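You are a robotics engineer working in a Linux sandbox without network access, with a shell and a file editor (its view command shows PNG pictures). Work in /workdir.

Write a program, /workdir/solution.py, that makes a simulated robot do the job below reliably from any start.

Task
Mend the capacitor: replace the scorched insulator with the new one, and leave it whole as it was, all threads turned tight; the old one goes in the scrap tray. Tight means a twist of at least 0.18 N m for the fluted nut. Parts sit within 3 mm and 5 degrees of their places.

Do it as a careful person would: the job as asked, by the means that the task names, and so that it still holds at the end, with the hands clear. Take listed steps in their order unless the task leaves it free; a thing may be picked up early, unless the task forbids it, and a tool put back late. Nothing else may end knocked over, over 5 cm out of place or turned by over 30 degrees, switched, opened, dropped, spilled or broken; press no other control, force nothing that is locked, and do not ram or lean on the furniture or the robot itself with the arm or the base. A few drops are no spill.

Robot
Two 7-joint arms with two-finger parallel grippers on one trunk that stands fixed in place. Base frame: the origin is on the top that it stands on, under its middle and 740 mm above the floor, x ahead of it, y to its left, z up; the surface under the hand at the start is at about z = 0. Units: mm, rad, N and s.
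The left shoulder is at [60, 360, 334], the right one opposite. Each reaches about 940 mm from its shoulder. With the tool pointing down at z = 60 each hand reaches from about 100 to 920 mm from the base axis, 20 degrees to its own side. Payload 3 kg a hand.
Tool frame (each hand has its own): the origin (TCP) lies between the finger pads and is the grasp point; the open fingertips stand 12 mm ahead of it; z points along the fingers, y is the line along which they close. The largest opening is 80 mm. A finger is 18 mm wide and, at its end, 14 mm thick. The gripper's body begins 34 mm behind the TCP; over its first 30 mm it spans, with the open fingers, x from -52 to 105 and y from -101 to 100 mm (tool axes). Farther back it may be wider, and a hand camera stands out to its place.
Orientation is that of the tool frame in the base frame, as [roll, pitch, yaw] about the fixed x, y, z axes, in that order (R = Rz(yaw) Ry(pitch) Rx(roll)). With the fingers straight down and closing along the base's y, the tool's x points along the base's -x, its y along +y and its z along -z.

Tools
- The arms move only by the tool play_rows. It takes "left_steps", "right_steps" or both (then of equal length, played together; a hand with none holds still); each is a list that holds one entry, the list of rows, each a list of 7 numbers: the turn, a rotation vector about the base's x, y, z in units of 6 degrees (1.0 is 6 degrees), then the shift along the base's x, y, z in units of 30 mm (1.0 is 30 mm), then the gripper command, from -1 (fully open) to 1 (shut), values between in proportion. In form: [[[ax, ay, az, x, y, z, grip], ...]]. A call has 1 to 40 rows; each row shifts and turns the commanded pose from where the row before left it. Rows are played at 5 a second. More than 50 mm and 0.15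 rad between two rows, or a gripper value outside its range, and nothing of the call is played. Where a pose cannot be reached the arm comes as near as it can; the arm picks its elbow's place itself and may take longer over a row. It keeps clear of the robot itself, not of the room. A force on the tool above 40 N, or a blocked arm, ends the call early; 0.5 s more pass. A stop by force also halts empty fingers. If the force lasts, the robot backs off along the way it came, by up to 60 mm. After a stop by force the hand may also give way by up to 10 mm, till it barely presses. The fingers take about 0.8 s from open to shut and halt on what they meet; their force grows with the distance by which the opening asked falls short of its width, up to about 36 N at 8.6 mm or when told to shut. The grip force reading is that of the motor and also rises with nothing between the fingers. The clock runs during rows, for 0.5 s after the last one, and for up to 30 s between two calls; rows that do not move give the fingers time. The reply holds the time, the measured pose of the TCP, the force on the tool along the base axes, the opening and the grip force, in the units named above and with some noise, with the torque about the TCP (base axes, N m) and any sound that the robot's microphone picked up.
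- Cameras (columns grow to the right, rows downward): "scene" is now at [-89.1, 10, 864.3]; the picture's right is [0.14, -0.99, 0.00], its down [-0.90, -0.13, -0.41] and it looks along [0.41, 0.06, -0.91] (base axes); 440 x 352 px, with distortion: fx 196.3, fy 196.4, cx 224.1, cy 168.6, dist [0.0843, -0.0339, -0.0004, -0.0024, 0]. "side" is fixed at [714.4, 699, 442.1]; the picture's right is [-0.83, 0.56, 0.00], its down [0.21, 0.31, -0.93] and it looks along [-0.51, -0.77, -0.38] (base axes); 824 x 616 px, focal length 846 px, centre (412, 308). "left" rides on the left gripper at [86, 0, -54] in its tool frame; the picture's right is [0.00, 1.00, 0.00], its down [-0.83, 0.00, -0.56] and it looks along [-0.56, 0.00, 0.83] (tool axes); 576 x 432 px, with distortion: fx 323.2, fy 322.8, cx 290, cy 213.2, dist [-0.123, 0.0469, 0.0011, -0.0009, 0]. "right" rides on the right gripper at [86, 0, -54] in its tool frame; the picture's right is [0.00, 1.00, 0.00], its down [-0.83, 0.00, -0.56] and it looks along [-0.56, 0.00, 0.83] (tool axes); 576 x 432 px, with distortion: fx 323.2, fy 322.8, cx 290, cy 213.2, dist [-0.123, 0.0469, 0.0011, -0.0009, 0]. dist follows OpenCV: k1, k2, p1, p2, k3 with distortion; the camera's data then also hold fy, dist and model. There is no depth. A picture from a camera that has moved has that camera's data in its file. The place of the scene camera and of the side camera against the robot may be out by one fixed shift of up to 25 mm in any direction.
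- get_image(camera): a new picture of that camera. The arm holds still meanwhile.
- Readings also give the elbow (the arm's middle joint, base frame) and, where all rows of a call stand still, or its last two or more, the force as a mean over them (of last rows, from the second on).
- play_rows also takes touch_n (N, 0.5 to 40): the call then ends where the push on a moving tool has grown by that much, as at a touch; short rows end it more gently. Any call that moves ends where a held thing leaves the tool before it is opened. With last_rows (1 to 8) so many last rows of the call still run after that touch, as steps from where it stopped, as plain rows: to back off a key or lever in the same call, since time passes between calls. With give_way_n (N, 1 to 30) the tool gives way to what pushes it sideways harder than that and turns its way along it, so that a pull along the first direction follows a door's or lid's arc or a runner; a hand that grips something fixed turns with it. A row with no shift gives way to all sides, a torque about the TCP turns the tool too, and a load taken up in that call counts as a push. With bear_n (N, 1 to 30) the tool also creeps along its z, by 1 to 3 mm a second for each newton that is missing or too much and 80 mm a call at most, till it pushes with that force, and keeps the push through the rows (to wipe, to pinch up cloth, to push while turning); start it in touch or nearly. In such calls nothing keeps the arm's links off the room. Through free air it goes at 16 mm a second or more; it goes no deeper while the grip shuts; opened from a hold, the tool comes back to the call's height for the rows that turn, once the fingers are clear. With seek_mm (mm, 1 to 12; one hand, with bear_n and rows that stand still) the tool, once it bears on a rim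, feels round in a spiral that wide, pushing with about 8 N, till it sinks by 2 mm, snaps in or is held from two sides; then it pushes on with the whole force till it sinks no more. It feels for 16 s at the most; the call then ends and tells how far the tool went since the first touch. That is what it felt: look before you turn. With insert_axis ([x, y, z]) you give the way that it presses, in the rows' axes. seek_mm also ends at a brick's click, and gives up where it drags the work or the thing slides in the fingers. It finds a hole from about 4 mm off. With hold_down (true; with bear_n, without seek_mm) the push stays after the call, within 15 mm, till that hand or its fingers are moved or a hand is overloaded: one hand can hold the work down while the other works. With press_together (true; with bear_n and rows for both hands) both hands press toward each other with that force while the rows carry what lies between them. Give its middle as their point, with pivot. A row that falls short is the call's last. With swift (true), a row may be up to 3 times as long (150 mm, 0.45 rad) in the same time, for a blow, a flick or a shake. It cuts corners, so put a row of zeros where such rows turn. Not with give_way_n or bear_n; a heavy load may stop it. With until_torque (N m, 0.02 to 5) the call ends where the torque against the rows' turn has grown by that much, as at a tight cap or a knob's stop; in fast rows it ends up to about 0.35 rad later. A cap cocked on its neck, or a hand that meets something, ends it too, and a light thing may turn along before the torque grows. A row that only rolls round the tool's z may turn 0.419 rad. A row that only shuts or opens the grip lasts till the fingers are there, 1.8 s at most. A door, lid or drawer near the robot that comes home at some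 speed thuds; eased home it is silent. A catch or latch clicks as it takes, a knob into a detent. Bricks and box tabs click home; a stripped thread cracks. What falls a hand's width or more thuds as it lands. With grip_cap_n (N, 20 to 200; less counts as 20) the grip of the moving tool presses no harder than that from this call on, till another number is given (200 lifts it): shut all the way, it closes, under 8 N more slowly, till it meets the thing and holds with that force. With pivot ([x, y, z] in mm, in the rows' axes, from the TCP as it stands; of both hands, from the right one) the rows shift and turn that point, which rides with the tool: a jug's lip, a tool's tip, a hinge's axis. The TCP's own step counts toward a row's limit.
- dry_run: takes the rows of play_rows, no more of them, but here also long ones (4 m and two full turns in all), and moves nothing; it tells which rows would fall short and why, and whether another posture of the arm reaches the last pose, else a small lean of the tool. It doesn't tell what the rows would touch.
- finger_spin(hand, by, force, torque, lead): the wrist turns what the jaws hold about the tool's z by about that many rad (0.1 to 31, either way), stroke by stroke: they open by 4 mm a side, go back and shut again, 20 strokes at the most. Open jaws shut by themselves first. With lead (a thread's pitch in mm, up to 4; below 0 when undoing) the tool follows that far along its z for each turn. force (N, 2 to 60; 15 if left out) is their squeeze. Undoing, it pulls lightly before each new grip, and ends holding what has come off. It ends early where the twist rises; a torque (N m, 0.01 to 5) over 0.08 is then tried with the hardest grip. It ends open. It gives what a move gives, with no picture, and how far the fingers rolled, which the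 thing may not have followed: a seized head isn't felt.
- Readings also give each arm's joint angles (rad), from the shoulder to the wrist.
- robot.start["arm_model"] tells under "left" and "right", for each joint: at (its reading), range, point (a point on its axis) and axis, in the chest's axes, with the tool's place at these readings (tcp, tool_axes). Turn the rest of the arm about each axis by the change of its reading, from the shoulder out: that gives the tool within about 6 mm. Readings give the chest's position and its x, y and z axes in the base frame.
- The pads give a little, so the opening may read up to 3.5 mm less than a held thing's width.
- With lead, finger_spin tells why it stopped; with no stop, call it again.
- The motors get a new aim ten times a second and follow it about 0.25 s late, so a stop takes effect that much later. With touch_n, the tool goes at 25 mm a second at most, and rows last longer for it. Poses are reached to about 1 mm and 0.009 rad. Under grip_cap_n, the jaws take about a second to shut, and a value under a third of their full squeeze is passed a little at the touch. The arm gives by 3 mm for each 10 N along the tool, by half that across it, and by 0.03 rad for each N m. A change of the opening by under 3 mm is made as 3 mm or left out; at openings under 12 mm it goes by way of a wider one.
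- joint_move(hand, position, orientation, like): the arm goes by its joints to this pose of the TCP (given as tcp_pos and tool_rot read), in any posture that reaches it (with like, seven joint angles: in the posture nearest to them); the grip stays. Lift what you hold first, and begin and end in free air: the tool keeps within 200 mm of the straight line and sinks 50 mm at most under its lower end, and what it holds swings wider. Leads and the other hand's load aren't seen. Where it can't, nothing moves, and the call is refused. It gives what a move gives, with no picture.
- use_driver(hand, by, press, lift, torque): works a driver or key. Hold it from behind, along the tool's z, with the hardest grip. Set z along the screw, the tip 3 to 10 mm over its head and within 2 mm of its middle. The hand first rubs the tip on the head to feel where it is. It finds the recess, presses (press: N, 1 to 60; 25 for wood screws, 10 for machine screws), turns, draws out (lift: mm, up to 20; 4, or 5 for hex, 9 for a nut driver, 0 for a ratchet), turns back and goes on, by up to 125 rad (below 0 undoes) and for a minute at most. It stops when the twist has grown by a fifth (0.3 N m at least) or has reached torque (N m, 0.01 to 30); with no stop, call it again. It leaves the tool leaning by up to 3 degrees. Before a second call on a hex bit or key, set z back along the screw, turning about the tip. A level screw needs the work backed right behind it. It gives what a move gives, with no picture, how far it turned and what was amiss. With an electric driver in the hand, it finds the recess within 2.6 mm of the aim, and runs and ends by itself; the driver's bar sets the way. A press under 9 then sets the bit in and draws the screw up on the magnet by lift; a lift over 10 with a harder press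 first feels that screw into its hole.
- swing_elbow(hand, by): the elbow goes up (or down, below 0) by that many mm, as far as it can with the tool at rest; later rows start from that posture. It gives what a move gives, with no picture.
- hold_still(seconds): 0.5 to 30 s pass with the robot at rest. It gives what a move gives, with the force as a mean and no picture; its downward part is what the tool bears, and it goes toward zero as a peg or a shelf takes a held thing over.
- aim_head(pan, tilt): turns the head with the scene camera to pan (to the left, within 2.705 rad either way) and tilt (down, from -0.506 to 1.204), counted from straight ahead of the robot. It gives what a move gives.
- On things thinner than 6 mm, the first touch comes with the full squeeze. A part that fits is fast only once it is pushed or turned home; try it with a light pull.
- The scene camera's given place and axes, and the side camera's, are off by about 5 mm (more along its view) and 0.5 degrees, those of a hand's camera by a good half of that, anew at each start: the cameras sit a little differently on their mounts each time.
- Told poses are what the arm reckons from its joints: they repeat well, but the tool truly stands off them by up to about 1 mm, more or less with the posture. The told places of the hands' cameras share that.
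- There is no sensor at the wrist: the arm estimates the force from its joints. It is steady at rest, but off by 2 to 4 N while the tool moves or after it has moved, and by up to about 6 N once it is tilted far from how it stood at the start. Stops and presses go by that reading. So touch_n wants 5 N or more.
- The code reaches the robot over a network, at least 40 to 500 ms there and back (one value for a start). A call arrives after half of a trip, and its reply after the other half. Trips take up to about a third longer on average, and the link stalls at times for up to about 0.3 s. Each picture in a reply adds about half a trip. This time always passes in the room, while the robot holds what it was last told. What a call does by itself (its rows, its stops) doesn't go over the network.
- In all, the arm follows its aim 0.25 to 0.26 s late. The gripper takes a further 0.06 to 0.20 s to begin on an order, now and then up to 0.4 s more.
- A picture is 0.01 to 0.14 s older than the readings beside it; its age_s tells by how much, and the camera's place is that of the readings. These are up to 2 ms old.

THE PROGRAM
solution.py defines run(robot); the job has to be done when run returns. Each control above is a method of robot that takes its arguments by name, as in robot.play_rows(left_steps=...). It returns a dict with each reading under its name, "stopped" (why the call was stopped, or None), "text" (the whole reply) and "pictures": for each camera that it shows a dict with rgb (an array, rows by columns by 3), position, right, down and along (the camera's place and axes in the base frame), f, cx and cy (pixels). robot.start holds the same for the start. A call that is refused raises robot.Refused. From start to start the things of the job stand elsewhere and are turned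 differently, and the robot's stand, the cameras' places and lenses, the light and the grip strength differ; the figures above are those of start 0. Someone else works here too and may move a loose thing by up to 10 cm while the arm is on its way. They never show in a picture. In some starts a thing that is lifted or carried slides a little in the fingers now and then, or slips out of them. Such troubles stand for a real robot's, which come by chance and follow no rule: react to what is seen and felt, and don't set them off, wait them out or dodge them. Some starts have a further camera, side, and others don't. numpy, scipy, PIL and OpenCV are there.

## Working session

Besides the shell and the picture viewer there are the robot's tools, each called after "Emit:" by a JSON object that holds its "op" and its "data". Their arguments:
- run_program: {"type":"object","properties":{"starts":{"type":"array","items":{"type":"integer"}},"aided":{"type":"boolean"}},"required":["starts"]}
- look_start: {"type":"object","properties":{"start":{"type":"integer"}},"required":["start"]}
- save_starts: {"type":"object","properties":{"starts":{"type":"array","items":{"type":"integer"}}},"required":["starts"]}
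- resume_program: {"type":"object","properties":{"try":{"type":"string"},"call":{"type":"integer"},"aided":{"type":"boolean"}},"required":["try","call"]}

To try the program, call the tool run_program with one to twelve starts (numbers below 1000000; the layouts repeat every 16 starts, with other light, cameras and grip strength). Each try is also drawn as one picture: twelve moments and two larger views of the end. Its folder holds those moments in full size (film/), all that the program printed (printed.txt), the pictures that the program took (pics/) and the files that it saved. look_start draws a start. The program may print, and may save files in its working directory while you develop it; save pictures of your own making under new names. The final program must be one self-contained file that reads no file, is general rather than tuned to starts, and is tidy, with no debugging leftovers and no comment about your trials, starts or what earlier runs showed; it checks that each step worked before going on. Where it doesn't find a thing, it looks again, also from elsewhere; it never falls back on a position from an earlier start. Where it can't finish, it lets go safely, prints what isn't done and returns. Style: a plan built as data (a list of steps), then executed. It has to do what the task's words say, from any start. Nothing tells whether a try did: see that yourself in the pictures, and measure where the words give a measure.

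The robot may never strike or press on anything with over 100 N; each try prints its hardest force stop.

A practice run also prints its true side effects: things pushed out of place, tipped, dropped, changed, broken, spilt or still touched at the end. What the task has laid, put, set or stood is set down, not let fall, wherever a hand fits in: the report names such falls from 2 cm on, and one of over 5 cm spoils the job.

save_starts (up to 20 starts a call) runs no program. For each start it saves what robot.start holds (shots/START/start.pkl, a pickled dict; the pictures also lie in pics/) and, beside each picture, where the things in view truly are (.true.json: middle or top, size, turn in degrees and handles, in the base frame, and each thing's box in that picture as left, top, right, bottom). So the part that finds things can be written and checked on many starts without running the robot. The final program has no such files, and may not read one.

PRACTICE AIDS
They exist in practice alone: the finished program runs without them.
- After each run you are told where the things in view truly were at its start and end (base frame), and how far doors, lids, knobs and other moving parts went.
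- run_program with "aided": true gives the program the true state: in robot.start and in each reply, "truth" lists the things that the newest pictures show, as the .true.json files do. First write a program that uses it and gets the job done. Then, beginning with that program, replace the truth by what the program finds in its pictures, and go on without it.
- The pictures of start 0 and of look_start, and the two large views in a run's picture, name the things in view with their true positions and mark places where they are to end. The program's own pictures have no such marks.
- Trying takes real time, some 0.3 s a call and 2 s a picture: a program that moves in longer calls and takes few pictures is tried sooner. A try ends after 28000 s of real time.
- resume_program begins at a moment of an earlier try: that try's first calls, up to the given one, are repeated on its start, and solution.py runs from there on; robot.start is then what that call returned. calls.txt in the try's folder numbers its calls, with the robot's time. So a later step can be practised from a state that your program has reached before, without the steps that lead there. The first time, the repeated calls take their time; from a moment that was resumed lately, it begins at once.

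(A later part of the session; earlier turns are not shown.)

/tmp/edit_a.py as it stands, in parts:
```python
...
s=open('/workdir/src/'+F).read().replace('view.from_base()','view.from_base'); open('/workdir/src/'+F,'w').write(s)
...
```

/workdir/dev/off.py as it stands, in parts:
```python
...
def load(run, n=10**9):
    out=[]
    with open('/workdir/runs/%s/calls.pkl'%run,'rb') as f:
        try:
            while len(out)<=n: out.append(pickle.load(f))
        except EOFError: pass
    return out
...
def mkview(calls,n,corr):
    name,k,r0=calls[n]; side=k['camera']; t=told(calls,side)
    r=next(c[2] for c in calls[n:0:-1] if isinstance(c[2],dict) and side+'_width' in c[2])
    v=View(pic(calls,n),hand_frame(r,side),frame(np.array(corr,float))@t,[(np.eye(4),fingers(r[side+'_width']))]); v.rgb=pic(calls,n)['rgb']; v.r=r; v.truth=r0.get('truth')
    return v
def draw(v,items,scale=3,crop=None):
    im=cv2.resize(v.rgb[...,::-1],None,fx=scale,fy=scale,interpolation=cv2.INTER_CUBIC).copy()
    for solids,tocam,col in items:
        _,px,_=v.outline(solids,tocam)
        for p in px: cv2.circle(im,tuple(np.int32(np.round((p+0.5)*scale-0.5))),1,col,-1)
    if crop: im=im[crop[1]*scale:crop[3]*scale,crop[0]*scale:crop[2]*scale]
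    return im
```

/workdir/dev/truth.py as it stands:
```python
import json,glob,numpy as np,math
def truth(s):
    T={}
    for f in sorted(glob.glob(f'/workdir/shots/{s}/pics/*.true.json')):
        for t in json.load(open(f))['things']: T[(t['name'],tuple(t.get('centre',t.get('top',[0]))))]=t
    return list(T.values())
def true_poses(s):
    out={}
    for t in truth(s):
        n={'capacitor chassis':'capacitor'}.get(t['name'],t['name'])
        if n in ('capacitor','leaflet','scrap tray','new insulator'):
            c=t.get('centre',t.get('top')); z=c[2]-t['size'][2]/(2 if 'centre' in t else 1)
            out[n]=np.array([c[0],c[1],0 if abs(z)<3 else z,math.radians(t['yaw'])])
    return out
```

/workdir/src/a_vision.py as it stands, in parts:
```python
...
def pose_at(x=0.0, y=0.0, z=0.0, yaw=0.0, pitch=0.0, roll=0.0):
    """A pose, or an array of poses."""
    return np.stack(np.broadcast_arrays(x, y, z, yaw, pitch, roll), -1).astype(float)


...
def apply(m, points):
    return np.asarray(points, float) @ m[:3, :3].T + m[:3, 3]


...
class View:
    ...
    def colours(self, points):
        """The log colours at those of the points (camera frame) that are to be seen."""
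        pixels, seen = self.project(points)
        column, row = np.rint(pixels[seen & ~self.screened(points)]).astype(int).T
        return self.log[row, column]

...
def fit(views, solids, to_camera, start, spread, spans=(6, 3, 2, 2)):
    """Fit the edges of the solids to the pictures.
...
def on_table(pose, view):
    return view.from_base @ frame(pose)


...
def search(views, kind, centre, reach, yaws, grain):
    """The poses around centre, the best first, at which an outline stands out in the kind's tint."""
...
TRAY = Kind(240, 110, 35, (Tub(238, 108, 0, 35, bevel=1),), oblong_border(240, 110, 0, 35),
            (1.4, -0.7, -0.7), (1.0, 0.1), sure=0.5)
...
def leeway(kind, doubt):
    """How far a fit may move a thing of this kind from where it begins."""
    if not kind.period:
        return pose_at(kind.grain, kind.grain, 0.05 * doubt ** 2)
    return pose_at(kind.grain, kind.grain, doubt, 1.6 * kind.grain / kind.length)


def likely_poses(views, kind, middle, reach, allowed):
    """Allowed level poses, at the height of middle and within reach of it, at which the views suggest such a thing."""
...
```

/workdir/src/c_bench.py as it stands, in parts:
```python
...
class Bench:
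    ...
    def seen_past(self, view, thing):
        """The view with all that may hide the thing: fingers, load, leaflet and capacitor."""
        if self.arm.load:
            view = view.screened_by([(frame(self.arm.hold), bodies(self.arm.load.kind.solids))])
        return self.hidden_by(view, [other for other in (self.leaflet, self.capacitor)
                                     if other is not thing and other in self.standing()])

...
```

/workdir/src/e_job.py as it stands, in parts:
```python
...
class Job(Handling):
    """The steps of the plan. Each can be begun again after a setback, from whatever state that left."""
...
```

```bash
cd /workdir && cat src/c_bench.py && cat dev/off.py && cat dev/t10.py
```

```text
# ---------------------------------------------------------------- the bench

XS, YS = np.arange(-40.0, 800, 4), np.arange(-560.0, 640, 4)
CELLS = lattice(XS, YS).reshape(len(XS), len(YS), 2)
OUTLOOKS = ((400, 60, -0.6), (480, -40, 0.1), (330, -60, 1.5), (250, 220, 1.9))   # spot on the table, hand's yaw
UNKNOWN_HEIGHT = 30   # how high anything may stand that the program doesn't know of
TOO_AWKWARD = 200.0   # the cost from which a place is a last resort


def cell_values(values, points):
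    i, j = (np.clip(np.rint((points[..., k] - t[0]) / 4).astype(int), 0, len(t) - 1) for k, t in enumerate((XS, YS)))
    return values[i, j]


def seen_from(pose, xy):
    """Points of the table in the frame of the pose."""
    return (xy[..., :2] - pose[:2]) @ frame(pose * TURN)[:2, :2]


def gap_to(thing, xy):
    """How far these points of the table lie outside the thing's footprint; below 0 inside it."""
    return (np.abs(seen_from(thing.pose, xy)) - np.array([thing.kind.length, thing.kind.width]) / 2).max(-1)


def relief(pose, kind, solids, margin):
    """A map of how high the solids of a thing at this pose stand, each widened by the margin."""
    heights = np.full(CELLS.shape[:2], -np.inf)
    near = np.abs(CELLS - pose[:2]).max(-1) < 0.6 * kind.length + 2 * margin + 30
    local = seen_from(pose, CELLS[near])
    tops = np.max([solid.heights(local, margin) for solid in bodies(solids)], 0)
    heights[near] = pose[2] + tops + local @ frame(pose)[2, :2]
    return heights


def wound_ways(pose, step):
    """The pose, turned about its own z by all whole steps that the wrist could follow."""
    turns = step * np.arange(-math.ceil(8 / step), math.ceil(8 / step) + 1)
    return compose(pose + (wrap(pose[3]) - pose[3]) * TURN, pose_at(yaw=turns))


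class Bench:
    """What is where, how to see it, and how to get about among it. The right arm does all the work."""

    def __init__(self, robot):
        self.robot = robot
        self.arm, self.idle_arm = Arm(robot, "right"), Arm(robot, "left")
        self.arm.pillars = pillars_about(self.idle_arm)
        self.leaflet = Thing("leaflet", LEAFLET)
        self.capacitor = Thing("capacitor", CHASSIS)
        self.tray = Thing("scrap tray", TRAY)
        self.things = {thing.name: thing for thing in (
            self.leaflet, self.capacitor, self.tray,
            Thing("new insulator", NEW_INSULATOR, seat=(0, 48)),
            Thing("scorched insulator", OLD_INSULATOR, seat=(0, 48), mounted=True),
            Thing("terminal plate", TERMINAL_PLATE, seat=(0, 53), mounted=True),
            Thing("clamp bridge", BRIDGE, seat=(0, 59), mounted=True),
            Thing("first nut", NUT, seat=(STUDS[0], 69), mounted=True),
            Thing("second nut", NUT, seat=(STUDS[1], 69), mounted=True))}
        self.bare = None   # a map of the bare table
        self.work_yaw = 0.0   # the hand's yaw for the work at the capacitor
        self.twist = 0.0   # turns the hand a little for each new go, so that it sees things from elsewhere
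        self.dead_ends = []   # places that the hand has failed to get to in this step

    # what is where

    def mounted(self):
        return [thing for thing in self.things.values() if thing.mounted]

    def standing(self):
        """The things that are known to lie about by themselves."""
        return [thing for thing in self.things.values()
                if thing.pose is not None and not thing.mounted and thing is not self.arm.load]

    def seat_of(self, part, chassis=None):
        return compose(self.capacitor.pose if chassis is None else chassis, pose_at(part.seat[0], 0, part.seat[1]))

    def pose_of(self, thing):
        return self.seat_of(thing) + pose_at(z=thing.lift, pitch=thing.tilt) if thing.mounted else thing.pose

    def shape(self, thing):
        solids = list(thing.kind.solids)
        for part in self.mounted() if thing is self.capacitor else ():
            z = part.seat[1] + part.lift
            solids += [replace(solid, x=solid.x + part.seat[0], bottom=solid.bottom + z, top=solid.top + z)
                       for solid in bodies(part.kind.solids)]
        return solids

    def levels(self, thing, xy, reach):
        """The heights at which the thing could lie within reach of xy."""
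        levels = [REST_HEIGHT, 0.0] if thing.kind is NEW_INSULATOR else [0.0]
        for other, level in ((self.tray, TRAY_FLOOR), (self.capacitor, BASE_TOP)):
            if thing.seat and thing.pose is not None and other.pose is not None and gap_to(other, xy) < reach:
                levels.append(level)
        return levels

    def resting_pose(self, thing):
        """The thing's pose at the height of what it lies on, if that is known, or of a plate's lower long edge."""
        pose = self.pose_of(thing)
        if thing.seat and thing.kind.grip.play:
            pose = (pose - abs(math.sin(pose[5])) * thing.kind.width / 2 * UP) * [1, 1, 1, 1, 1, 0]
        level = min(self.levels(thing, pose, 0), key=lambda z: abs(z - pose[2]))
        near_enough = 2.5 if thing.fell else 6 + 2 * self.arm.doubt
        return at_height(pose, level) if abs(level - pose[2]) < near_enough else pose

    def heights(self, margin, without=()):
        """A map of how high the things stand, each widened by the margin."""
        heights = np.full(CELLS.shape[:2], -np.inf)
        for thing in self.standing():
            if all(thing.name != other.name for other in without):
                heights = np.maximum(heights, relief(thing.pose, thing.kind, self.shape(thing), margin))
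        return heights

    def doubtful(self, points):
        """Which of the points lie low over a spot that is neither bare table nor taken by a known thing."""
        return cell_values(~self.bare & np.isinf(self.heights(4)), points) & (points[..., 2] < 10)

    def floor(self, places, points, margin, without=(), ground=-6.0):
        """For each place the height under which these points of the hand, or the forearm, would meet something."""
        points = np.concatenate([spread_out(places, points), spread_out(self.arm.flanges(places), FOREARM)], -2)
        heights = np.maximum(self.heights(margin, without), ground)
        return places[..., 2] + (cell_values(heights, points) - points[..., 2]).max(-1)

    def safe_level(self, places):
        """For each place the height at which the hand and its load pass well over everything."""
        return self.floor(places, self.arm.underside(), 15, ground=UNKNOWN_HEIGHT) + 15

    def tried_in_vain(self, places):
        """A cost for each place that is like one that the hand has failed to get to."""
        return TOO_AWKWARD * sum(mismatch(places * (1 - UP), place * (1 - UP)) < 35 for place in self.dead_ends)

    def awkwardness(self, places, points, without=(), rise=100.0):
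        """A cost for how near the hand comes to the robot and to things at these places; infinite where it can't go."""
        clearance = self.arm.clearance(places, rise)
        costs = np.where(clearance > 3, 1.5 * np.maximum(25 - clearance, 0), np.inf) + self.tried_in_vain(places)
        for margin, cost in ((3, np.inf), (8, 60), (16, 20)):
            able = np.flatnonzero(np.isfinite(costs))
            costs[able[self.floor(places[able], points, margin, without) > places[able, 2] + 1.5]] += cost
        return costs

    # getting about

    def route(self, goal, *then):
        """A path over everything to above the goal that the arm can follow, and on to the places then; or None."""
        arm, ways = self.arm, self.arm.ways_to(goal)
        levels, apart = self.safe_level(ways), distance(ways[:, :, None], ways[:, None])
        ways[..., 2] = np.maximum(ways[..., 2], (levels[:, None] - np.maximum(apart - 100, 0)).max(-1))
        end = at_height(goal, max(goal[2], levels[0, -1]))
        ways = np.array([[(arm.goal + way[0]) / 2, *way, end] for way in ways])
        costs = ways[..., 2].mean(1) + 2 * np.arange(len(ways)) + np.maximum(8 - arm.clearance(ways), 0).sum(1)
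        for way in ways[[*costs.argsort()[:3], -1]]:
            trial = [way[0], *way[1:-2:2], *way[-2:], *then]
            if arm.rows_in_reach(trial) == len(trial):
                return way[1:]
        return None

    def rise(self, z):
        """Go straight up to z, feeling the way out from among things."""
        arm = self.arm
        clear = min(z, self.floor(arm.goal, arm.underside(), 3, ground=17) + 3)
        if clear > arm.goal[2] + 1 and arm.feel(clear, force=12) and arm.feel(clear, pace=2, force=12):
            raise Setback("the hand was held back on its way up")
        if z > arm.goal[2] + 1:
            arm.follow(at_height(arm.goal, z), pace=20)

    def come_clear(self):
        self.rise(self.safe_level(self.arm.goal))

    @contextmanager
    def trying(self, place):
        """Note the place as a dead end, if the way there ends in a setback other than a slip."""
        load = self.arm.load
        try:
            yield
        except Setback:
            if self.arm.load is load:
                self.dead_ends.append(place)
            raise

    def travel(self, goal):
        """Go over everything to the goal, or as near above it as things allow."""
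        arm, path = self.arm, self.route(goal)
        if path is None:
            raise Setback("the hand has no way past the rest of the robot")
        self.rise(path[0, 2])
        with self.trying(goal):
            arm.follow(*path)
        if arm.goal[2] > self.floor(arm.goal, arm.underside(), 30, ground=0) + 35:
            arm.straighten()

    def choose(self, places, costs, purpose):
        """The cheapest of the places that the arm can get to."""
        costs = costs + 4 * np.abs(places[:, 3] - self.arm.goal[3])
        for _ in range(6):
            if not np.isfinite(costs).any():
                break
            best = places[costs.argmin()]
            if self.route(best + 30 * UP, best) is not None:
                return best
            costs[mismatch(places, best) < 22] = np.inf
        raise Setback(f"the hand has no way to {purpose}")

    # seeing

    def look_at(self, spot, z, yaw, ahead=25.0, aside=0.0):
        """Take a picture with the spot about that far ahead of the hand and to either side of it."""
        arm = self.arm
        x, y, yaws = lattice(ahead + np.arange(-30, 121, 15), np.arange(-165, 166, 15),
                             yaw + np.arange(-40, 41) * math.pi / 16).T
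        places = compose(pose_at(*spot[:2], z, yaws), pose_at(-x, -y))
        costs = (np.abs(x - ahead) + 1.5 * np.abs(np.abs(y) - aside) + 70 * np.abs(wrap(yaws - yaw))
                 + 0.05 * distance(places, arm.goal) + np.where(arm.clearance(places) > 12, 0, np.inf))
        places, costs = places[costs.argsort()[:4000]], np.sort(costs)[:4000]
        costs += 3 * np.maximum(self.safe_level(places) - z, 0) + self.tried_in_vain(places)
        self.travel(self.choose(places, costs, "look from"))
        return arm.look()

    def hidden_by(self, view, things):
        """The view with these things in the way."""
        return view.screened_by([(inverse(view.hand) @ frame(self.pose_of(thing)), bodies(self.shape(thing)))
                                 for thing in things])

    def seen_past(self, view, thing):
        """The view with all that may hide the thing: fingers, load, leaflet and capacitor."""
        if self.arm.load:
            view = view.screened_by([(frame(self.arm.hold), bodies(self.arm.load.kind.solids))])
        return self.hidden_by(view, [other for other in (self.leaflet, self.capacitor)
                                     if other is not thing and other in self.standing()])

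    def believable(self, thing, pose):
        """Whether the thing would lie on something at this pose, and not where something else is."""
        for other in [self.leaflet] if thing.fell else [self.leaflet, self.capacitor]:
            if other is not thing and other.pose is not None and gap_to(other, pose) < 8 and thing is not self.leaflet:
                return False
        twins = [self.pose_of(other) for other in self.standing() + self.mounted()
                 if other is not thing and other.kind.solids == thing.kind.solids and self.capacitor.pose is not None]
        borne = np.abs(np.subtract(self.levels(thing, pose, 0), pose[2])).min() < 6 + 2 * self.arm.doubt
        return (borne or thing.fell) and all(np.linalg.norm(pose[:3] - twin[:3]) > 12 for twin in twins)

    def candidates(self, thing, views, reach):
        """Fits (support, pose) of the thing in the views: where it was, else round about there."""
        last, kind, solids, spread = thing.pose, thing.kind, self.shape(thing), leeway(thing.kind, self.arm.doubt)
        starts = []
        if last is not None and not thing.lost:
            support, pose = fit(views, solids, on_table, last, spread)
            if support > kind.sure + 0.1:
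                yield support, pose
            starts = [last + pose_at(*shift) for shift in kind.grain * lattice((-1, 0, 1), (-1, 0, 1))]
        middle = last * LEVEL if last is not None and reach < 300 else pose_at(350, 50, 0, -math.pi / 2)
        for level in self.levels(thing, middle, reach):
            starts += likely_poses(views, kind, at_height(middle, level), reach, partial(self.believable, thing))
        yield from best_fits(views, solids, on_table, starts, spread)

    def recognise(self, thing, views, reach=130.0):
        """Look for the thing in the views, within reach of where it was last. Returns whether it was found."""
        kind, last, views = thing.kind, thing.pose, [self.seen_past(view, thing) for view in views]
        for support, pose in self.candidates(thing, views, reach):
            as_known = last is not None and not thing.lost and distance(pose, last) < 15
            if (support > kind.sure * (0.6 if len(views) == len(OUTLOOKS) else 1.0)
                    and self.believable(thing, pose) and (as_known or has_hue(views, kind, pose))):
                if last is not None and kind.period:
                    pose = compose(pose, kind.period * round((last[3] - pose[3]) / kind.period) * TURN)
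                thing.pose, thing.lost = pose, False
                if thing is self.capacitor and self.arm.doubt < 2:
                    self.pinpoint_studs(views)
                return True
        return False

    def pinpoint_studs(self, views):
        """Refine the capacitor's pose from its chassis alone, as the parts have some play on the studs."""
        views = [self.hidden_by(view, self.mounted()) for view in views]
        support, pose = fit(views, CHASSIS.solids, on_table, self.capacitor.pose, pose_at(1, 1, 0.5, 0.01), (3, 2, 2))
        if support > 0.45:
            self.capacitor.pose = pose

    def survey(self, *things):
        """Look over the whole table, each time from a little elsewhere, for the things and for bare table."""
        outlooks = sorted(OUTLOOKS, key=lambda outlook: outlook[2], reverse=bool(self.arm.goal[3] > 0.8))
        views = [self.look_at((x, y), 400, yaw + self.twist, ahead=110) for x, y, yaw in outlooks]
        missing = [thing.name for thing in things if not self.recognise(thing, views, reach=420)]
        if missing:
            raise Setback("not found: " + ", ".join(missing))
        beside = [spread_out(thing.pose, thing.kind.border[:, :2] + 30 * thing.kind.border[:, 2:4])
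                  for thing in self.standing() if thing is not self.leaflet]
        borne = np.vstack([spread_out(thing.pose, footprint(thing.kind, 40)[:, :2]) for thing in self.standing()]
                          + [self.idle_arm.shoulder[:2] + 60, self.arm.shoulder[:2] - 60])
        amid = ((CELLS > borne.min(0)) & (CELLS < borne.max(0))).all(-1)
        self.bare = amid & bare_table([self.seen_past(view, None) for view in views], XS, YS, np.vstack(beside))

    def hunt(self, thing):
        """Look for a thing that isn't where it was: from higher up, from other sides, then all over."""
        aside, yaw = 120.0 if self.arm.load else 0.0, self.arm.goal[3] + self.twist
        for turn in (0.0, 2.1, -2.1):
            if self.recognise(thing, [self.look_at(thing.pose, 260, yaw + turn, ahead=50, aside=aside)], reach=200):
                return
        self.survey(thing)

    def fallen_pose(self, part, views):
        """The pose of a part that may lie at any height and slant round about where it was last; None if unseen."""
        kind, middle, views = part.kind, part.pose * LEVEL, [self.seen_past(view, part) for view in views]
        slants = pose_at(0, 0, 0, 0, *lattice((-0.15, 0, 0.15), (-0.3, 0, 0.3)).T) if kind.period else np.zeros((1, 6))
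        searches, starts = [(kind, 0), (kind, 14), (kind, 28)], []
        if gap_to(self.tray, middle) < 100:
            searches.append((replace(kind, tint=np.negative(TRAY.tint)), TRAY_FLOOR))
        if gap_to(self.capacitor, middle) < 100:
            searches += [(kind, 50), (kind, 70), (kind, 90)]
            starts = [self.seat_of(part) + slant + lift * UP for lift in (0, 6, 12, 18) for slant in slants
                      if not slant[5]]
        for looks, level in searches:
            starts += likely_poses(views, looks, at_height(middle, level), 170, partial(self.believable, part))
        spread = leeway(kind, 1.0) + 4 * UP + slants[-1] / 3
        fits = best_fits(views, kind.solids, on_table, starts, spread)
        starts = [pose * LEVEL + slant + rise * UP for _, pose in fits[:3] for slant in slants for rise in (0, 6)]
        fits += best_fits(views, kind.solids, on_table, starts, spread)
        if kind.grip.play:
            upended = pose_at(0, ticks(-kind.width, kind.width, 5), kind.width / 2, 0, 0, math.pi / 2)
            starts = [start for _, pose in fits[:3] for start in compose(at_height(pose * LEVEL, 0.0), upended)]
            fits += best_fits(views, kind.solids, on_table, starts, spread)
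        for support, pose in sorted(fits, key=lambda found: distance(found[1], middle) / 1000 - found[0]):
            heights = spread_out(pose, footprint(kind))[:, 2]
            if (support > kind.sure and heights.min() > -5 and self.believable(part, pose)
                    and has_hue(views, kind, pose)):
                return pose if np.ptp(heights) > 4 else pose * LEVEL
        return None

    def track_down(self, part):
        """Find a part that has fallen: back on the studs, or anywhere else."""
        dropped_at, yaw, pose = part.pose, self.arm.goal[3] + self.twist, None
        for widely in (False, True):
            if widely:
                self.survey(part)
            views = [self.look_at(part.pose, 220, yaw + turn, ahead=45) for turn in (0.0, 2.1, -2.1)]
            if gap_to(self.capacitor, part.pose) < 100:
                self.recognise(self.capacitor, views)
            pose = self.fallen_pose(part, views)
            part.pose, part.lost = dropped_at if pose is None else pose, pose is None
            if not part.lost:
                return self.note_if_mounted(part)
        raise Setback(f"the {part.name} has fallen and is not to be seen")

    def note_if_mounted(self, part):
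        """Note whether a part that has fallen is on the studs, and how. A nut may even be in its thread."""
        seat, is_nut = self.seat_of(part), part.kind is NUT
        turn = wrap(part.pose[3] - seat[3], math.pi) * (not is_nut)
        lift, pitch = part.pose[2] - seat[2], part.pose[4] * math.cos(part.pose[3] - seat[3])
        if distance(part.pose, seat) < 3.5 and abs(turn) < 0.06 and -4 < lift < STUD_TOP - seat[2] - 2:
            part.mounted, part.lift, part.tilt = True, max(lift, 0.0), pitch
            part.fell = not is_nut or lift > THREAD_LENGTH - 2

    def miss(self, part):
        """Note that a part is not on its seat after all."""
        part.pose, part.mounted, part.lost, part.fell = self.seat_of(part), False, True, True
        raise Setback(f"the {part.name} is not to be seen on its seat")

    def sight(self, thing, view):
        """Update the thing's pose from the view. Returns whether it was about where it was thought to be."""
        before = thing.pose
        if not self.recognise(thing, [view]):
            self.hunt(thing)
            return False
        return mismatch(at_height(thing.pose, before[2]), before) < 22

    def calibrate(self, thing):
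        """Find how the hand's camera truly sits, from pictures of one thing from all sides."""
        arm, views, poses, first_yaw = self.arm, [], [], self.arm.goal[3] + self.twist
        for z, turn in ((260, 0.0), (180, 1.5), (150, 3.0), (180, -1.5), (140, 0.0)):
            view = self.look_at(thing.pose, z, first_yaw + turn, ahead=35)
            if self.sight(thing, view):
                views.append(self.seen_past(view, thing))
                poses.append(thing.pose)
            elif poses and distance(thing.pose, poses[-1]) > 25:
                views, poses = [], []
        if len(views) < 4:
            raise Setback(f"too few good pictures of the {thing.name} to calibrate the camera")
        equations = [np.hstack([-np.eye(3)[:, :2], view.hand[:3, :3]]) for view in views] + [0.05 * np.eye(5)[2:]]
        sides = [-pose[:3] for pose in poses] + [np.zeros(3)]
        x, y, *shift = np.linalg.lstsq(np.vstack(equations), np.concatenate(sides), rcond=None)[0]
        support, found = fit(views, self.shape(thing),
                             lambda p, view: inverse(view.hand @ frame(p[6:]) @ arm.mount) @ frame(p[:6]),
                             np.append(pose_at(x, y, 0, poses[-1][3]), pose_at(*shift)),
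                             np.append(pose_at(3, 3, 0, 0.03), pose_at(3, 3, 3, 0.006, 0.006, 0.006)), (6, 4, 3, 2, 2))
        if support < 0.65:
            raise Setback("the pictures for the camera's calibration do not agree")
        arm.mount, arm.doubt, thing.pose = frame(found[6:]) @ arm.mount, 1.0, found[:6]

    def check_hold(self, view):
        """Measure how the load sits in the fingers. Returns whether the picture shows that clearly."""
        arm, kind = self.arm, self.arm.load.kind
        spread = pose_at(3, 0.7, 2, 0.02, 0.04, 0.01) if kind.period else pose_at(0.1, 0.7, 3, 0, 0.01)
        support, hold = fit([view], kind.solids, in_hand, arm.hold, spread)
        if support < 0.7:
            xs, zs = ticks(-18, 18, 3) if kind.grip.play else (-3, 0, 3), ticks(-15, 9, 3)
            slides = lattice(xs, zs, (-0.2, -0.1, -0.05, 0, 0.05, 0.1, 0.2) if kind.period else [0])
            starts = [arm.hold + pose_at(x, 0, z, 0, pitch) for x, z, pitch in slides]
            support, hold = max((support, hold), best_fits([view], kind.solids, in_hand, starts, spread)[0],
                                key=lambda found: found[0])
        if support > kind.sure:
            arm.hold = hold
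        return support > kind.sure

    def in_place(self, part, view):
        """Whether the view shows the part on its seat."""
        seat = self.seat_of(part)
        view = self.hidden_by(view, [other for other in self.mounted() if other.seat[1] > part.seat[1]])
        support, pose = fit([view], part.kind.solids, on_table, seat, pose_at(1, 1, 0, 0.01))
        return support > 0.4 and mismatch(pose, seat) < 3.2
"""Offline helpers: load a run's calls and the current sources."""
import pickle, cv2, numpy as np, glob, sys
for _f in sorted(glob.glob('/workdir/src/[a-z]_*.py')): exec(compile(open(_f).read(), _f, 'exec'))
def load(run, n=10**9):
    out=[]
    with open('/workdir/runs/%s/calls.pkl'%run,'rb') as f:
        try:
            while len(out)<=n: out.append(pickle.load(f))
        except EOFError: pass
    return out
def pic(calls,n):
    name,k,r=calls[n]; c=k['camera']; p=r['pictures'][c]
    return dict(p,rgb=cv2.imdecode(p['rgb'],1))
def told(calls,side='right'):
    s=calls[0]; return inverse(hand_frame(s,side))@camera_frame(s['pictures'][side])
def mkview(calls,n,corr):
    name,k,r0=calls[n]; side=k['camera']; t=told(calls,side)
    r=next(c[2] for c in calls[n:0:-1] if isinstance(c[2],dict) and side+'_width' in c[2])
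    v=View(pic(calls,n),hand_frame(r,side),frame(np.array(corr,float))@t,[(np.eye(4),fingers(r[side+'_width']))]); v.rgb=pic(calls,n)['rgb']; v.r=r; v.truth=r0.get('truth')
    return v
def draw(v,items,scale=3,crop=None):
    im=cv2.resize(v.rgb[...,::-1],None,fx=scale,fy=scale,interpolation=cv2.INTER_CUBIC).copy()
    for solids,tocam,col in items:
        _,px,_=v.outline(solids,tocam)
        for p in px: cv2.circle(im,tuple(np.int32(np.round((p+0.5)*scale-0.5))),1,col,-1)
    if crop: im=im[crop[1]*scale:crop[3]*scale,crop[0]*scale:crop[2]*scale]
    return im
"""Replays the recorded surveys of old runs against the current sources."""
exec(open('/workdir/dev/off.py').read()); exec(open('/workdir/dev/truth.py').read())
import time,os
np.set_printoptions(suppress=True,linewidth=200,precision=2)
class Fake:
    class Refused(Exception): pass
    def __init__(s,start): s.start=start
    def dry_run(s,**k): return dict(text='')
def err(job,T):
    return ' '.join('%s %.1f/%.1f/%.0f'%(n[:3],distance(t.pose,T[n]),t.pose[2]-T[n][2],math.degrees(wrap(t.pose[3]-T[n][3],math.pi))) for n,t in job.things.items() if t.pose is not None and n in T)
def surveys(run,jobs=None):
    calls=load(run,75); s=int(run.split('start')[1])%16; T=true_poses(s)
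    log=open(f'/workdir/runs/{run}/log.txt').read()
    m=re.search(r'\n *(\d+) .*-> None [\d.]+\[([^\]]*)\].* cam ',log); ncal=int(m.group(1)) if m else 999; corr=[float(v) for v in m.group(2).split()][-6:] if m else None
    ns=[n for n in range(1,len(calls)) if calls[n][0]=='get_image' and mkview(calls,n,np.zeros(6)).hand[2,3]>390]
    out=[]
    for i in range(0,len(ns)-3,4):
        g=ns[i:i+4]; late=g[0]>ncal
        job=Job(Fake(calls[0])); views=[mkview(calls,n,corr if late else np.zeros(6)) for n in g]
        job.arm.doubt=1.0 if late else 8.0
        job.look_at=lambda *a,it=iter(views),**k: next(it); t0=time.time()
        try: job.survey(*[job.things[n] for n in ('leaflet','capacitor','scrap tray','new insulator')[:4 if late else 2]]); r='ok'
        except Setback as e: r=str(e)
        out.append('%s %s %s | %s %.0fs'%(run,g[0],r,err(job,T),time.time()-t0))
        if late and r=='ok': pickle.dump(dict(bare=job.bare,start=calls[0],poses={n:t.pose for n,t in job.things.items()}),open(f'/workdir/dev/bench{s}.pkl','wb'))
    return out
if __name__=='__main__':
    from multiprocessing import Pool
    runs=sys.argv[1:] or [p.split('/')[-2] for p in sorted(glob.glob('/workdir/runs/01[6-9]*/calls.pkl')) if '017' not in p]
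    with Pool(2) as P:
        for o in P.imap(surveys,runs): print('\n'.join(o),flush=True)
```

```bash
cd /workdir && cat > dev/t29.py <<'EOF'
exec(open('/workdir/dev/off.py').read()); exec(open('/workdir/dev/truth.py').read())
np.set_printoptions(suppress=True,linewidth=200,precision=2)
run=sys.argv[1]
calls=load(run,80); s=int(run.split('start')[1])%16; T=true_poses(s)
log=open(f'/workdir/runs/{run}/log.txt').read()
m=re.search(r'\n *(\d+) .*-> None [\d.]+\[([^\]]*)\].* cam ',log); corr=[float(v) for v in m.group(2).split()][-6:]
print(T)
class Fake:
    class Refused(Exception): pass
    def __init__(s,start): s.start=start
job=Job(Fake(calls[0])); job.arm.doubt=1.0
job.leaflet.pose=T['leaflet']; job.capacitor.pose=T['capacitor']
for g in ([44,48,52,56],[60],[64],[68]):
    views=[job.seen_past(mkview(calls,n,corr),job.tray) for n in g]
    tr=T['scrap tray']
    print(g,'fit from truth',fit(views,TRAY.solids,on_table,tr,leeway(TRAY,1.0)))
    middle=pose_at(350,50,0,-math.pi/2)
    notch=1.6*TRAY.grain/TRAY.length
    print(' rough',[p[[0,1,3]] for p in islice(search(views,TRAY,middle,420,middle[3]+np.arange(-math.pi/2,math.pi/2,notch),6),5)])
    L=likely_poses(views,TRAY,middle,420,lambda p:True)
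    for p in L: print('  ',p,fit(views,TRAY.solids,on_table,p,leeway(TRAY,1.0)))
ims=[]
for n in (48,60,64,68):
    v=mkview(calls,n,corr); v2=job.seen_past(v,job.tray)
    im=draw(v2,[(TRAY.solids,on_table(T['scrap tray'],v),(0,255,0))],scale=2)
    t=(v.log@np.float32(TRAY.tint)); 
    ims.append(im)
cv2.imwrite('/workdir/dev/a.png',cv2.resize(np.vstack([np.hstack(ims[:2]),np.hstack(ims[2:])]),None,fx=0.7,fy=0.7,interpolation=cv2.INTER_AREA))
EOF
OMP_NUM_THREADS=1 python3 dev/t29.py 034_start106
```

```text
{'capacitor': array([225.  , 221.  ,   0.  ,  -1.57]), 'new insulator': array([125.  ,  -9.  ,  22.5 ,  -1.43]), 'leaflet': array([569.  , 211.  ,   0.  ,  -1.61]), 'scrap tray': array([386.  ,   3.  ,   0.  ,  -1.66])}Traceback (most recent call last):
  File "/workdir/dev/t29.py", line 14, in <module>
    views=[job.seen_past(mkview(calls,n,corr),job.tray) for n in g]
           ~~~~~~~~~~~~~^^^^^^^^^^^^^^^^^^^^^^^^^^^^^^^
  File "/workdir/src/c_bench.py", line 226, in seen_past
    return self.hidden_by(view, [other for other in (self.leaflet, self.capacitor)
           ~~~~~~~~~~~~~~^^^^^^^^^^^^^^^^^^^^^^^^^^^^^^^^^^^^^^^^^^^^^^^^^^^^^^^^^
                                 if other is not thing and other in self.standing()])
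                                 ^^^^^^^^^^^^^^^^^^^^^^^^^^^^^^^^^^^^^^^^^^^^^^^^^^^^
  File "/workdir/src/c_bench.py", line 219, in hidden_by
    return view.screened_by([(inverse(view.hand) @ frame(self.pose_of(thing)), bodies(self.shape(thing)))
                                                   ~~~~~^^^^^^^^^^^^^^^^^^^^^
  File "/workdir/src/a_vision.py", line 33, in frame
    (cy, cp, cr), (sy, sp, sr), nil = np.cos(angles), np.sin(angles), 0 * x
    ^^^^^^^^^^^^
ValueError: not enough values to unpack (expected 3, got 1)
```

```bash
cd /workdir && cat dev/truth.py && sed -i 's/^print(T)$/T={k:pose_at(*v) for k,v in T.items()}/' dev/t29.py && OMP_NUM_THREADS=1 python3 dev/t29.py 034_start106
```

```text
import json,glob,numpy as np,math
def truth(s):
    T={}
    for f in sorted(glob.glob(f'/workdir/shots/{s}/pics/*.true.json')):
        for t in json.load(open(f))['things']: T[(t['name'],tuple(t.get('centre',t.get('top',[0]))))]=t
    return list(T.values())
def true_poses(s):
    out={}
    for t in truth(s):
        n={'capacitor chassis':'capacitor'}.get(t['name'],t['name'])
        if n in ('capacitor','leaflet','scrap tray','new insulator'):
            c=t.get('centre',t.get('top')); z=c[2]-t['size'][2]/(2 if 'centre' in t else 1)
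            out[n]=np.array([c[0],c[1],0 if abs(z)<3 else z,math.radians(t['yaw'])])
    return out
[44, 48, 52, 56] fit from truth (0.8772852658496936, array([386.27,   2.68,   1.5 ,  -1.65,   0.  ,   0.  ]))
 rough [array([386.  ,   2.  ,  -1.66]), array([458.  ,  62.  ,  -0.06]), array([386.  , -34.  ,  -1.62]), array([386.  ,  32.  ,  -1.62]), array([380.  , -64.  ,  -1.66])]
   [386.     2.     0.    -1.66   0.     0.  ] (0.8660936062582764, array([386.36,   2.68,   1.53,  -1.65,   0.  ,   0.  ]))
   [382.4  -54.4    0.    -1.63   0.     0.  ] (0.20910916856986453, array([382.62, -51.71,  -0.13,  -1.64,   0.  ,   0.  ]))
   [389.6   46.4    0.    -1.65   0.     0.  ] (0.30074440914851025, array([389.63,  42.47,   1.51,  -1.65,   0.  ,   0.  ]))
   [400.4    4.4    0.    -1.46   0.     0.  ] (0.4207645440679056, array([396.8 ,   3.05,   0.74,  -1.52,   0.  ,   0.  ]))
   [455.6   78.8    0.    -3.01   0.     0.  ] (0.3695507166074056, array([456.38,  75.41,   0.02,  -3.08,   0.  ,   0.  ]))
[60] fit from truth (0.8150276292298508, array([385.94,   4.02,   2.26,  -1.65,   0.  ,   0.  ]))
 rough [array([386.  ,   2.  ,  -1.66]), array([386.  , -22.  ,  -1.66]), array([458.  ,  68.  ,  -0.02]), array([392. ,  38. ,  -1.7]), array([326.  ,  80.  ,  -0.18])]
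   [386.   -17.2    0.    -1.63   0.     0.  ] (0.4800571378366556, array([387.1 , -12.9 ,  -1.04,  -1.64,   0.  ,   0.  ]))
   [383.6  -36.4    0.    -1.66   0.     0.  ] (0.20587011171015998, array([385.57, -34.45,  -1.06,  -1.64,   0.  ,   0.  ]))
   [382.4  -62.8    0.    -1.66   0.     0.  ] (0.1572741612892333, array([383.46, -63.75,  -1.05,  -1.64,   0.  ,   0.  ]))
   [381.2  -84.4    0.    -1.61   0.     0.  ] (0.1392871744081346, array([381.7 , -83.03,   0.22,  -1.62,   0.  ,   0.  ]))
   [366.8    2.     0.    -1.42   0.     0.  ] (0.32273034214786994, array([368.14,   2.38,   0.4 ,  -1.44,   0.  ,   0.  ]))
[64] fit from truth (0.7849675506695871, array([386.37,   2.52,   0.55,  -1.66,   0.  ,   0.  ]))
 rough [array([386.  ,   2.  ,  -1.66]), array([380.  , -34.  ,  -1.66]), array([380. , -58. ,  -1.7]), array([386.  ,  32.  ,  -1.66]), array([458.  ,  62.  ,  -0.02])]
   [388.4   29.6    0.    -1.65   0.     0.  ] (0.10954658102468263, array([389.69,  30.18,  -0.96,  -1.64,   0.  ,   0.  ]))
   [455.6   62.     0.    -0.06   0.     0.  ] (0.5261042808283674, array([454.83,  63.19,   0.3 ,  -0.07,   0.  ,   0.  ]))
   [393.2   88.4    0.    -1.65   0.     0.  ] (0.1857375726725129, array([394.08,  89.63,  -0.88,  -1.65,   0.  ,   0.  ]))
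   [326.    74.     0.    -0.11   0.     0.  ] (0.3167896941716577, array([325.66,  73.64,   0.67,  -0.1 ,   0.  ,   0.  ]))
   [314.   -97.6    0.    -3.07   0.     0.  ] (0.09491579918915893, array([315.33, -93.43,  -0.01,  -3.15,   0.  ,   0.  ]))
[68] fit from truth (0.8418923580524479, array([386.6 ,   2.83,   0.45,  -1.66,   0.  ,   0.  ]))
 rough [array([386.  ,   2.  ,  -1.66]), array([380.  , -34.  ,  -1.66]), array([380. , -64. ,  -1.7]), array([386.  ,  32.  ,  -1.66]), array([458.  ,  62.  ,  -0.02])]
   [384.8  -31.6    0.    -1.65   0.     0.  ] (0.6264605579660382, array([385.52, -27.88,  -0.97,  -1.64,   0.  ,   0.  ]))
   [400.4    4.4    0.    -1.42   0.     0.  ] (0.3094172665617585, array([397.69,   3.56,   0.36,  -1.47,   0.  ,   0.  ]))
   [326.    74.     0.    -0.13   0.     0.  ] (0.2751055061935188, array([325.23,  74.61,   1.48,  -0.11,   0.  ,   0.  ]))
   [393.2   94.4    0.    -1.66   0.     0.  ] (0.1288594061472166, array([393.73,  93.25,   0.3 ,  -1.67,   0.  ,   0.  ]))
   [314.  -85.6   0.   -3.1   0.    0. ] (0.1912223248305789, array([315.22, -82.06,   0.08,  -3.17,   0.  ,   0.  ]))
```

```bash
cd /workdir && cat > dev/t30.py <<'EOF'
exec(open('/workdir/dev/off.py').read()); exec(open('/workdir/dev/truth.py').read())
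np.set_printoptions(suppress=True,linewidth=200,precision=2)
class Fake:
    class Refused(Exception): pass
    def __init__(s,start): s.start=start
def one(run):
    calls=load(run,70); s=int(run.split('start')[1])%16; T={k:pose_at(*v) for k,v in true_poses(s).items()}
    log=open(f'/workdir/runs/{run}/log.txt').read()
    m=re.search(r'\n *(\d+) .*-> None [\d.]+\[([^\]]*)\].* cam ',log)
    if not m: return run+' no cal'
    corr=[float(v) for v in m.group(2).split()][-6:]
    job=Job(Fake(calls[0])); job.arm.doubt=1.0
    job.leaflet.pose=T['leaflet']; job.capacitor.pose=T['capacitor']
    out=[]
    for n in range(int(m.group(1)),len(calls)):
        if calls[n][0]!='get_image': continue
        v=job.seen_past(mkview(calls,n,corr),job.tray); kind=TRAY
        r=[]
        for inset,z in ((4,35),(20,4)):
            rim = np.column_stack([kind.border[:, :2] - inset * kind.border[:, 2:4], 0*kind.border[:, 5]+z])
            c=v.colours(apply(on_table(T['scrap tray'],v),rim))
            if len(c)>10:
                red,green,blue=np.median(c,0); r.append('%.2f/%.2f'%(red-green,blue-green))
        if r: out.append(','.join(r))
    return run+' '+'  '.join(out)
if __name__=='__main__':
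    from multiprocessing import Pool
    runs=[p.split('/')[-2] for p in sorted(glob.glob('/workdir/runs/0[23]*/calls.pkl'))]
    with Pool(2) as P:
        for o in P.imap(one,runs): print(o,flush=True)
EOF
OMP_NUM_THREADS=1 timeout 500 python3 dev/t30.py 2>&1 | cut -c1-170 | tail -75
```

```text
022_start6 no cal
022_start8 no cal
023_start6 0.97/0.06,0.89/0.05  1.09/0.07,1.00/0.06  1.10/0.07,1.16/0.07
023_start8 1.09/0.14,0.89/0.10  1.17/0.16,1.00/0.09  1.12/0.13,1.14/0.12  1.15/0.13,1.08/0.12
024_start0 1.08/0.10,0.79/0.06  1.16/0.09,0.94/0.07  1.07/0.08,1.12/0.09  1.02/0.08,1.06/0.10  0.99/0.09
024_start10 no cal
024_start11 no cal
024_start12 no cal
024_start13 1.01/0.09,0.78/0.06  1.01/0.08,0.93/0.09  0.95/0.10,1.08/0.10  1.05/0.09
024_start14 1.06/0.09,0.79/0.07  1.25/0.13,0.93/0.07  1.14/0.09,1.11/0.10  1.10/0.11,1.15/0.10
024_start15 no cal
multiprocessing.pool.RemoteTraceback: 
"""
Traceback (most recent call last):
  File "/workdir/dev/t30.py", line 21, in one
    c=v.colours(apply(on_table(T['scrap tray'],v),rim))
                               ~^^^^^^^^^^^^^^
KeyError: 'scrap tray'
"""

The above exception was the direct cause of the following exception:

Traceback (most recent call last):
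  File "/workdir/dev/t30.py", line 30, in <module>
    for o in P.imap(one,runs): print(o,flush=True)
             ~~~~~~^^^^^^^^^^
KeyError: 'scrap tray'
```

View /workdir/dev/a.png

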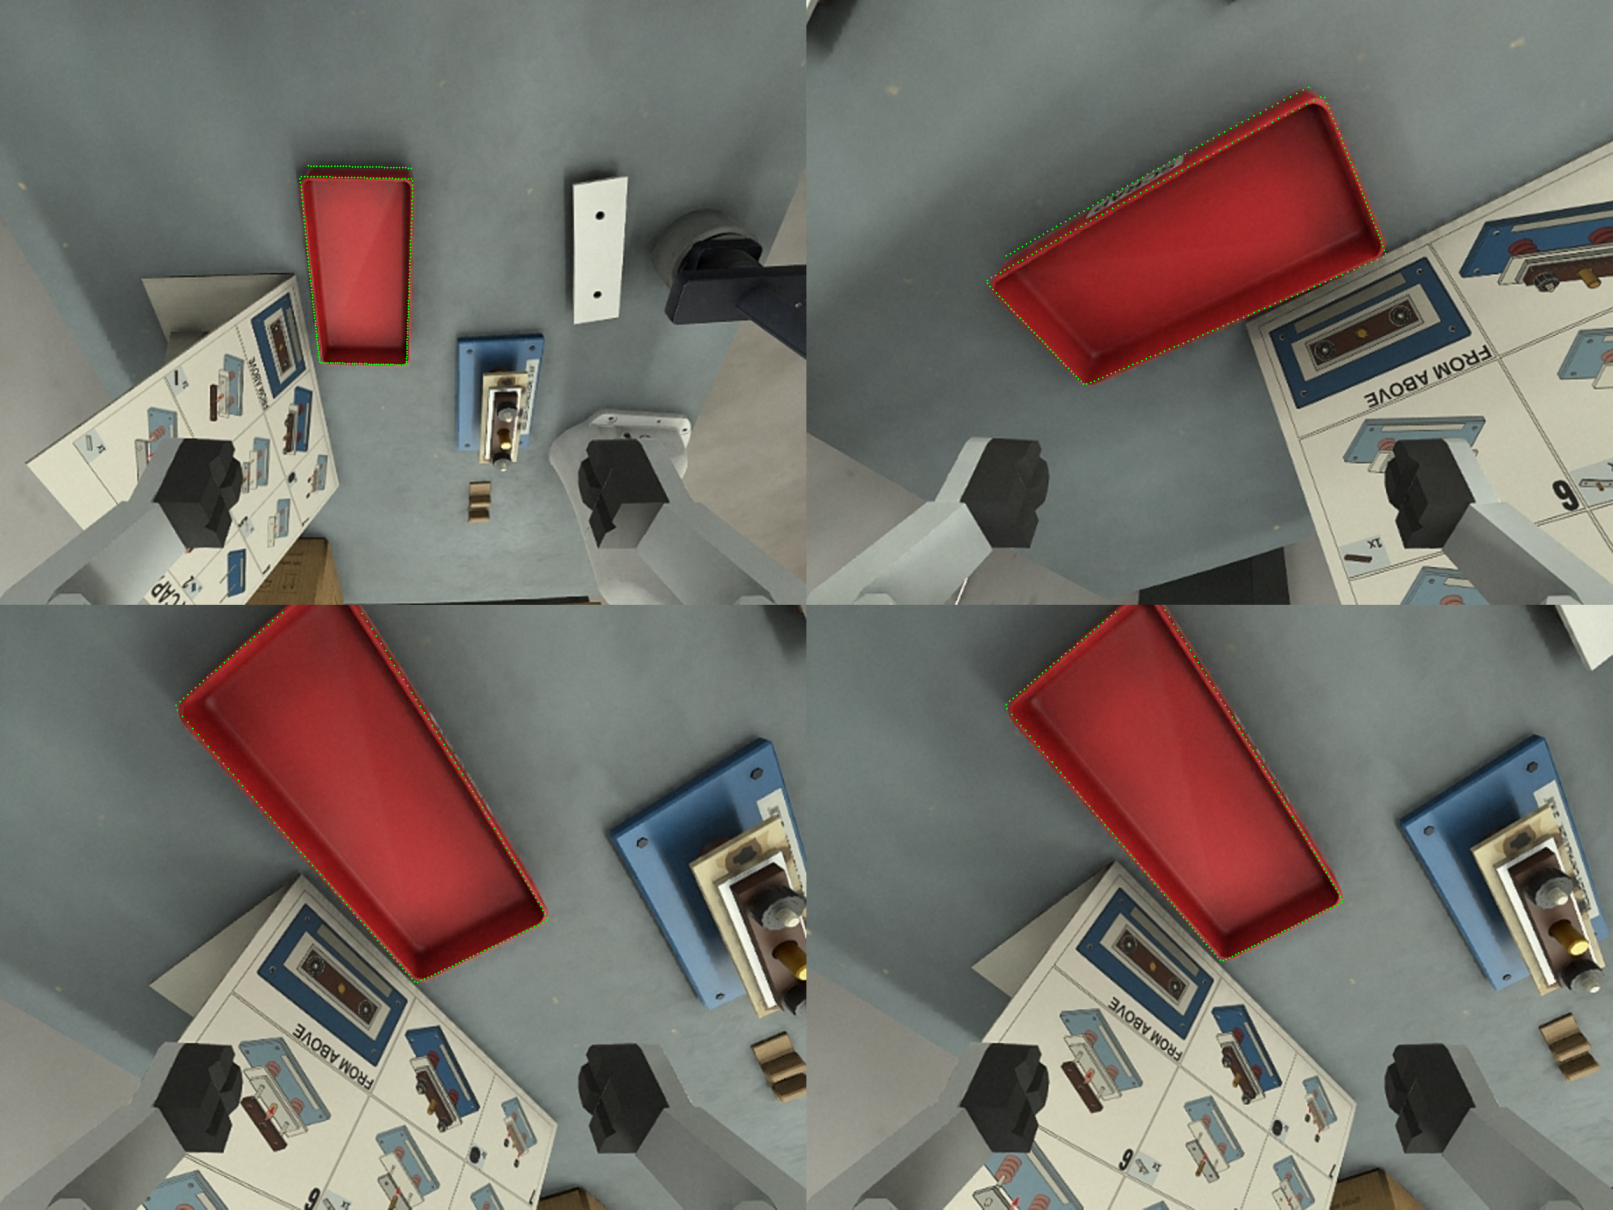

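```bash
cd /workdir && sed -i "s/    if not m: return run+' no cal'/    if not m or 'scrap tray' not in T: return run+' no cal'/; s#runs/0\[23\]\*/calls#runs/03[04]*/calls#" dev/t30.py && OMP_NUM_THREADS=1 timeout 550 python3 dev/t30.py 2>&1 | cut -c1-170 | tail -75; cat dev/t26.py | head -40
```

```text
034_start106 1.04/-0.01,0.83/-0.03  1.21/0.00,0.92/-0.02  1.18/-0.01,1.11/-0.02  1.33/0.00,1.15/-0.01  1.27/-0.00,0.96/-0.01  1.23/0.01,0.96/-0.03
034_start107 no cal
034_start200 1.16/0.13,0.90/0.09  1.11/0.10,1.01/0.10  1.11/0.11,1.15/0.12  1.21/0.11,1.02/0.11  1.12/0.12,0.87/0.09
034_start201 1.04/0.09,0.86/0.09  1.13/0.11,0.98/0.08  1.12/0.12,1.14/0.11  1.19/0.11,1.08/0.12  1.16/0.12,0.90/0.09
034_start202 1.03/0.12,0.80/0.10  1.18/0.12,0.87/0.10  1.21/0.12,1.11/0.12  1.18/0.13,1.09/0.11  1.13/0.12,0.89/0.09
034_start203 no cal
034_start204 0.85/0.05,0.82/0.04  1.10/0.07,0.93/0.04  1.13/0.06,1.11/0.06  1.19/0.07,1.08/0.05  1.10/0.05,0.93/0.04
034_start205 1.08/0.09,0.83/0.06  1.25/0.09,0.95/0.06  1.15/0.08,1.11/0.08  1.24/0.09,1.08/0.08  1.17/0.11,0.88/0.06
034_start206 1.12/0.09,0.77/0.05  1.24/0.08,0.89/0.05  1.11/0.08,1.08/0.08  1.17/0.08,1.07/0.09  1.15/0.09,0.88/0.04
034_start207 1.02/0.07,0.77/0.04  1.34/0.07,0.91/0.06  1.13/0.08,1.12/0.08  1.28/0.09,1.11/0.08  1.12/0.07,0.90/0.05
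034_start208 0.98/0.10,0.77/0.08  1.10/0.12,0.89/0.09  1.06/0.12,1.11/0.11  1.19/0.11,1.07/0.11  1.07/0.11,0.88/0.09
034_start58 0.87/0.08,0.78/0.05  1.11/0.07,0.85/0.06  1.11/0.09,1.09/0.08  1.10/0.08,1.09/0.07  1.08/0.08,0.88/0.07
"""Hues of the two insulators at their true poses."""
exec(open('/workdir/dev/t10.py').read().split("if __name__")[0])
def one(run):
    try: calls=load(run)
    except Exception as e: return []
    out=[]
    for n in range(1,len(calls)):
        if calls[n][0]!='get_image' or not isinstance(calls[n][2],dict): continue
        T=[t for t in calls[n][2].get('truth') or [] if 'centre' in t and 'insulator' in t['name'] and (t.get('tilt') or 0)<5]
        if not T: continue
        v=mkview(calls,n,np.zeros(6))
        for t in T:
            if t['centre'][2]>40: continue
            k=NEW_INSULATOR; pose=pose_at(*t['centre'][:2],t['centre'][2]-2.5,math.radians(t['yaw']))
            rim=np.column_stack([k.border[:,:2]-7*k.border[:,2:4],k.border[:,5]])
            c=v.colours(apply(on_table(pose,v),rim))
            if len(c)<0.8*len(rim): continue
            r,g,b=np.median(c,0)
            out.append((run,n,t['name'][:3],r-g,b-g,g,v.hand[2,3]))
    return out
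if __name__=='__main__':
    from multiprocessing import Pool
    runs=[p.split('/')[-2] for p in sorted(glob.glob('/workdir/runs/0[23]*/calls.pkl')) if p.split('/')[-2][:3] in ('024','027','028','029','032')]
    with Pool(2) as P: R=sum(P.map(one,runs,1),[])
    pickle.dump(R,open('/workdir/dev/hues.pkl','wb')); print(len(R))
```

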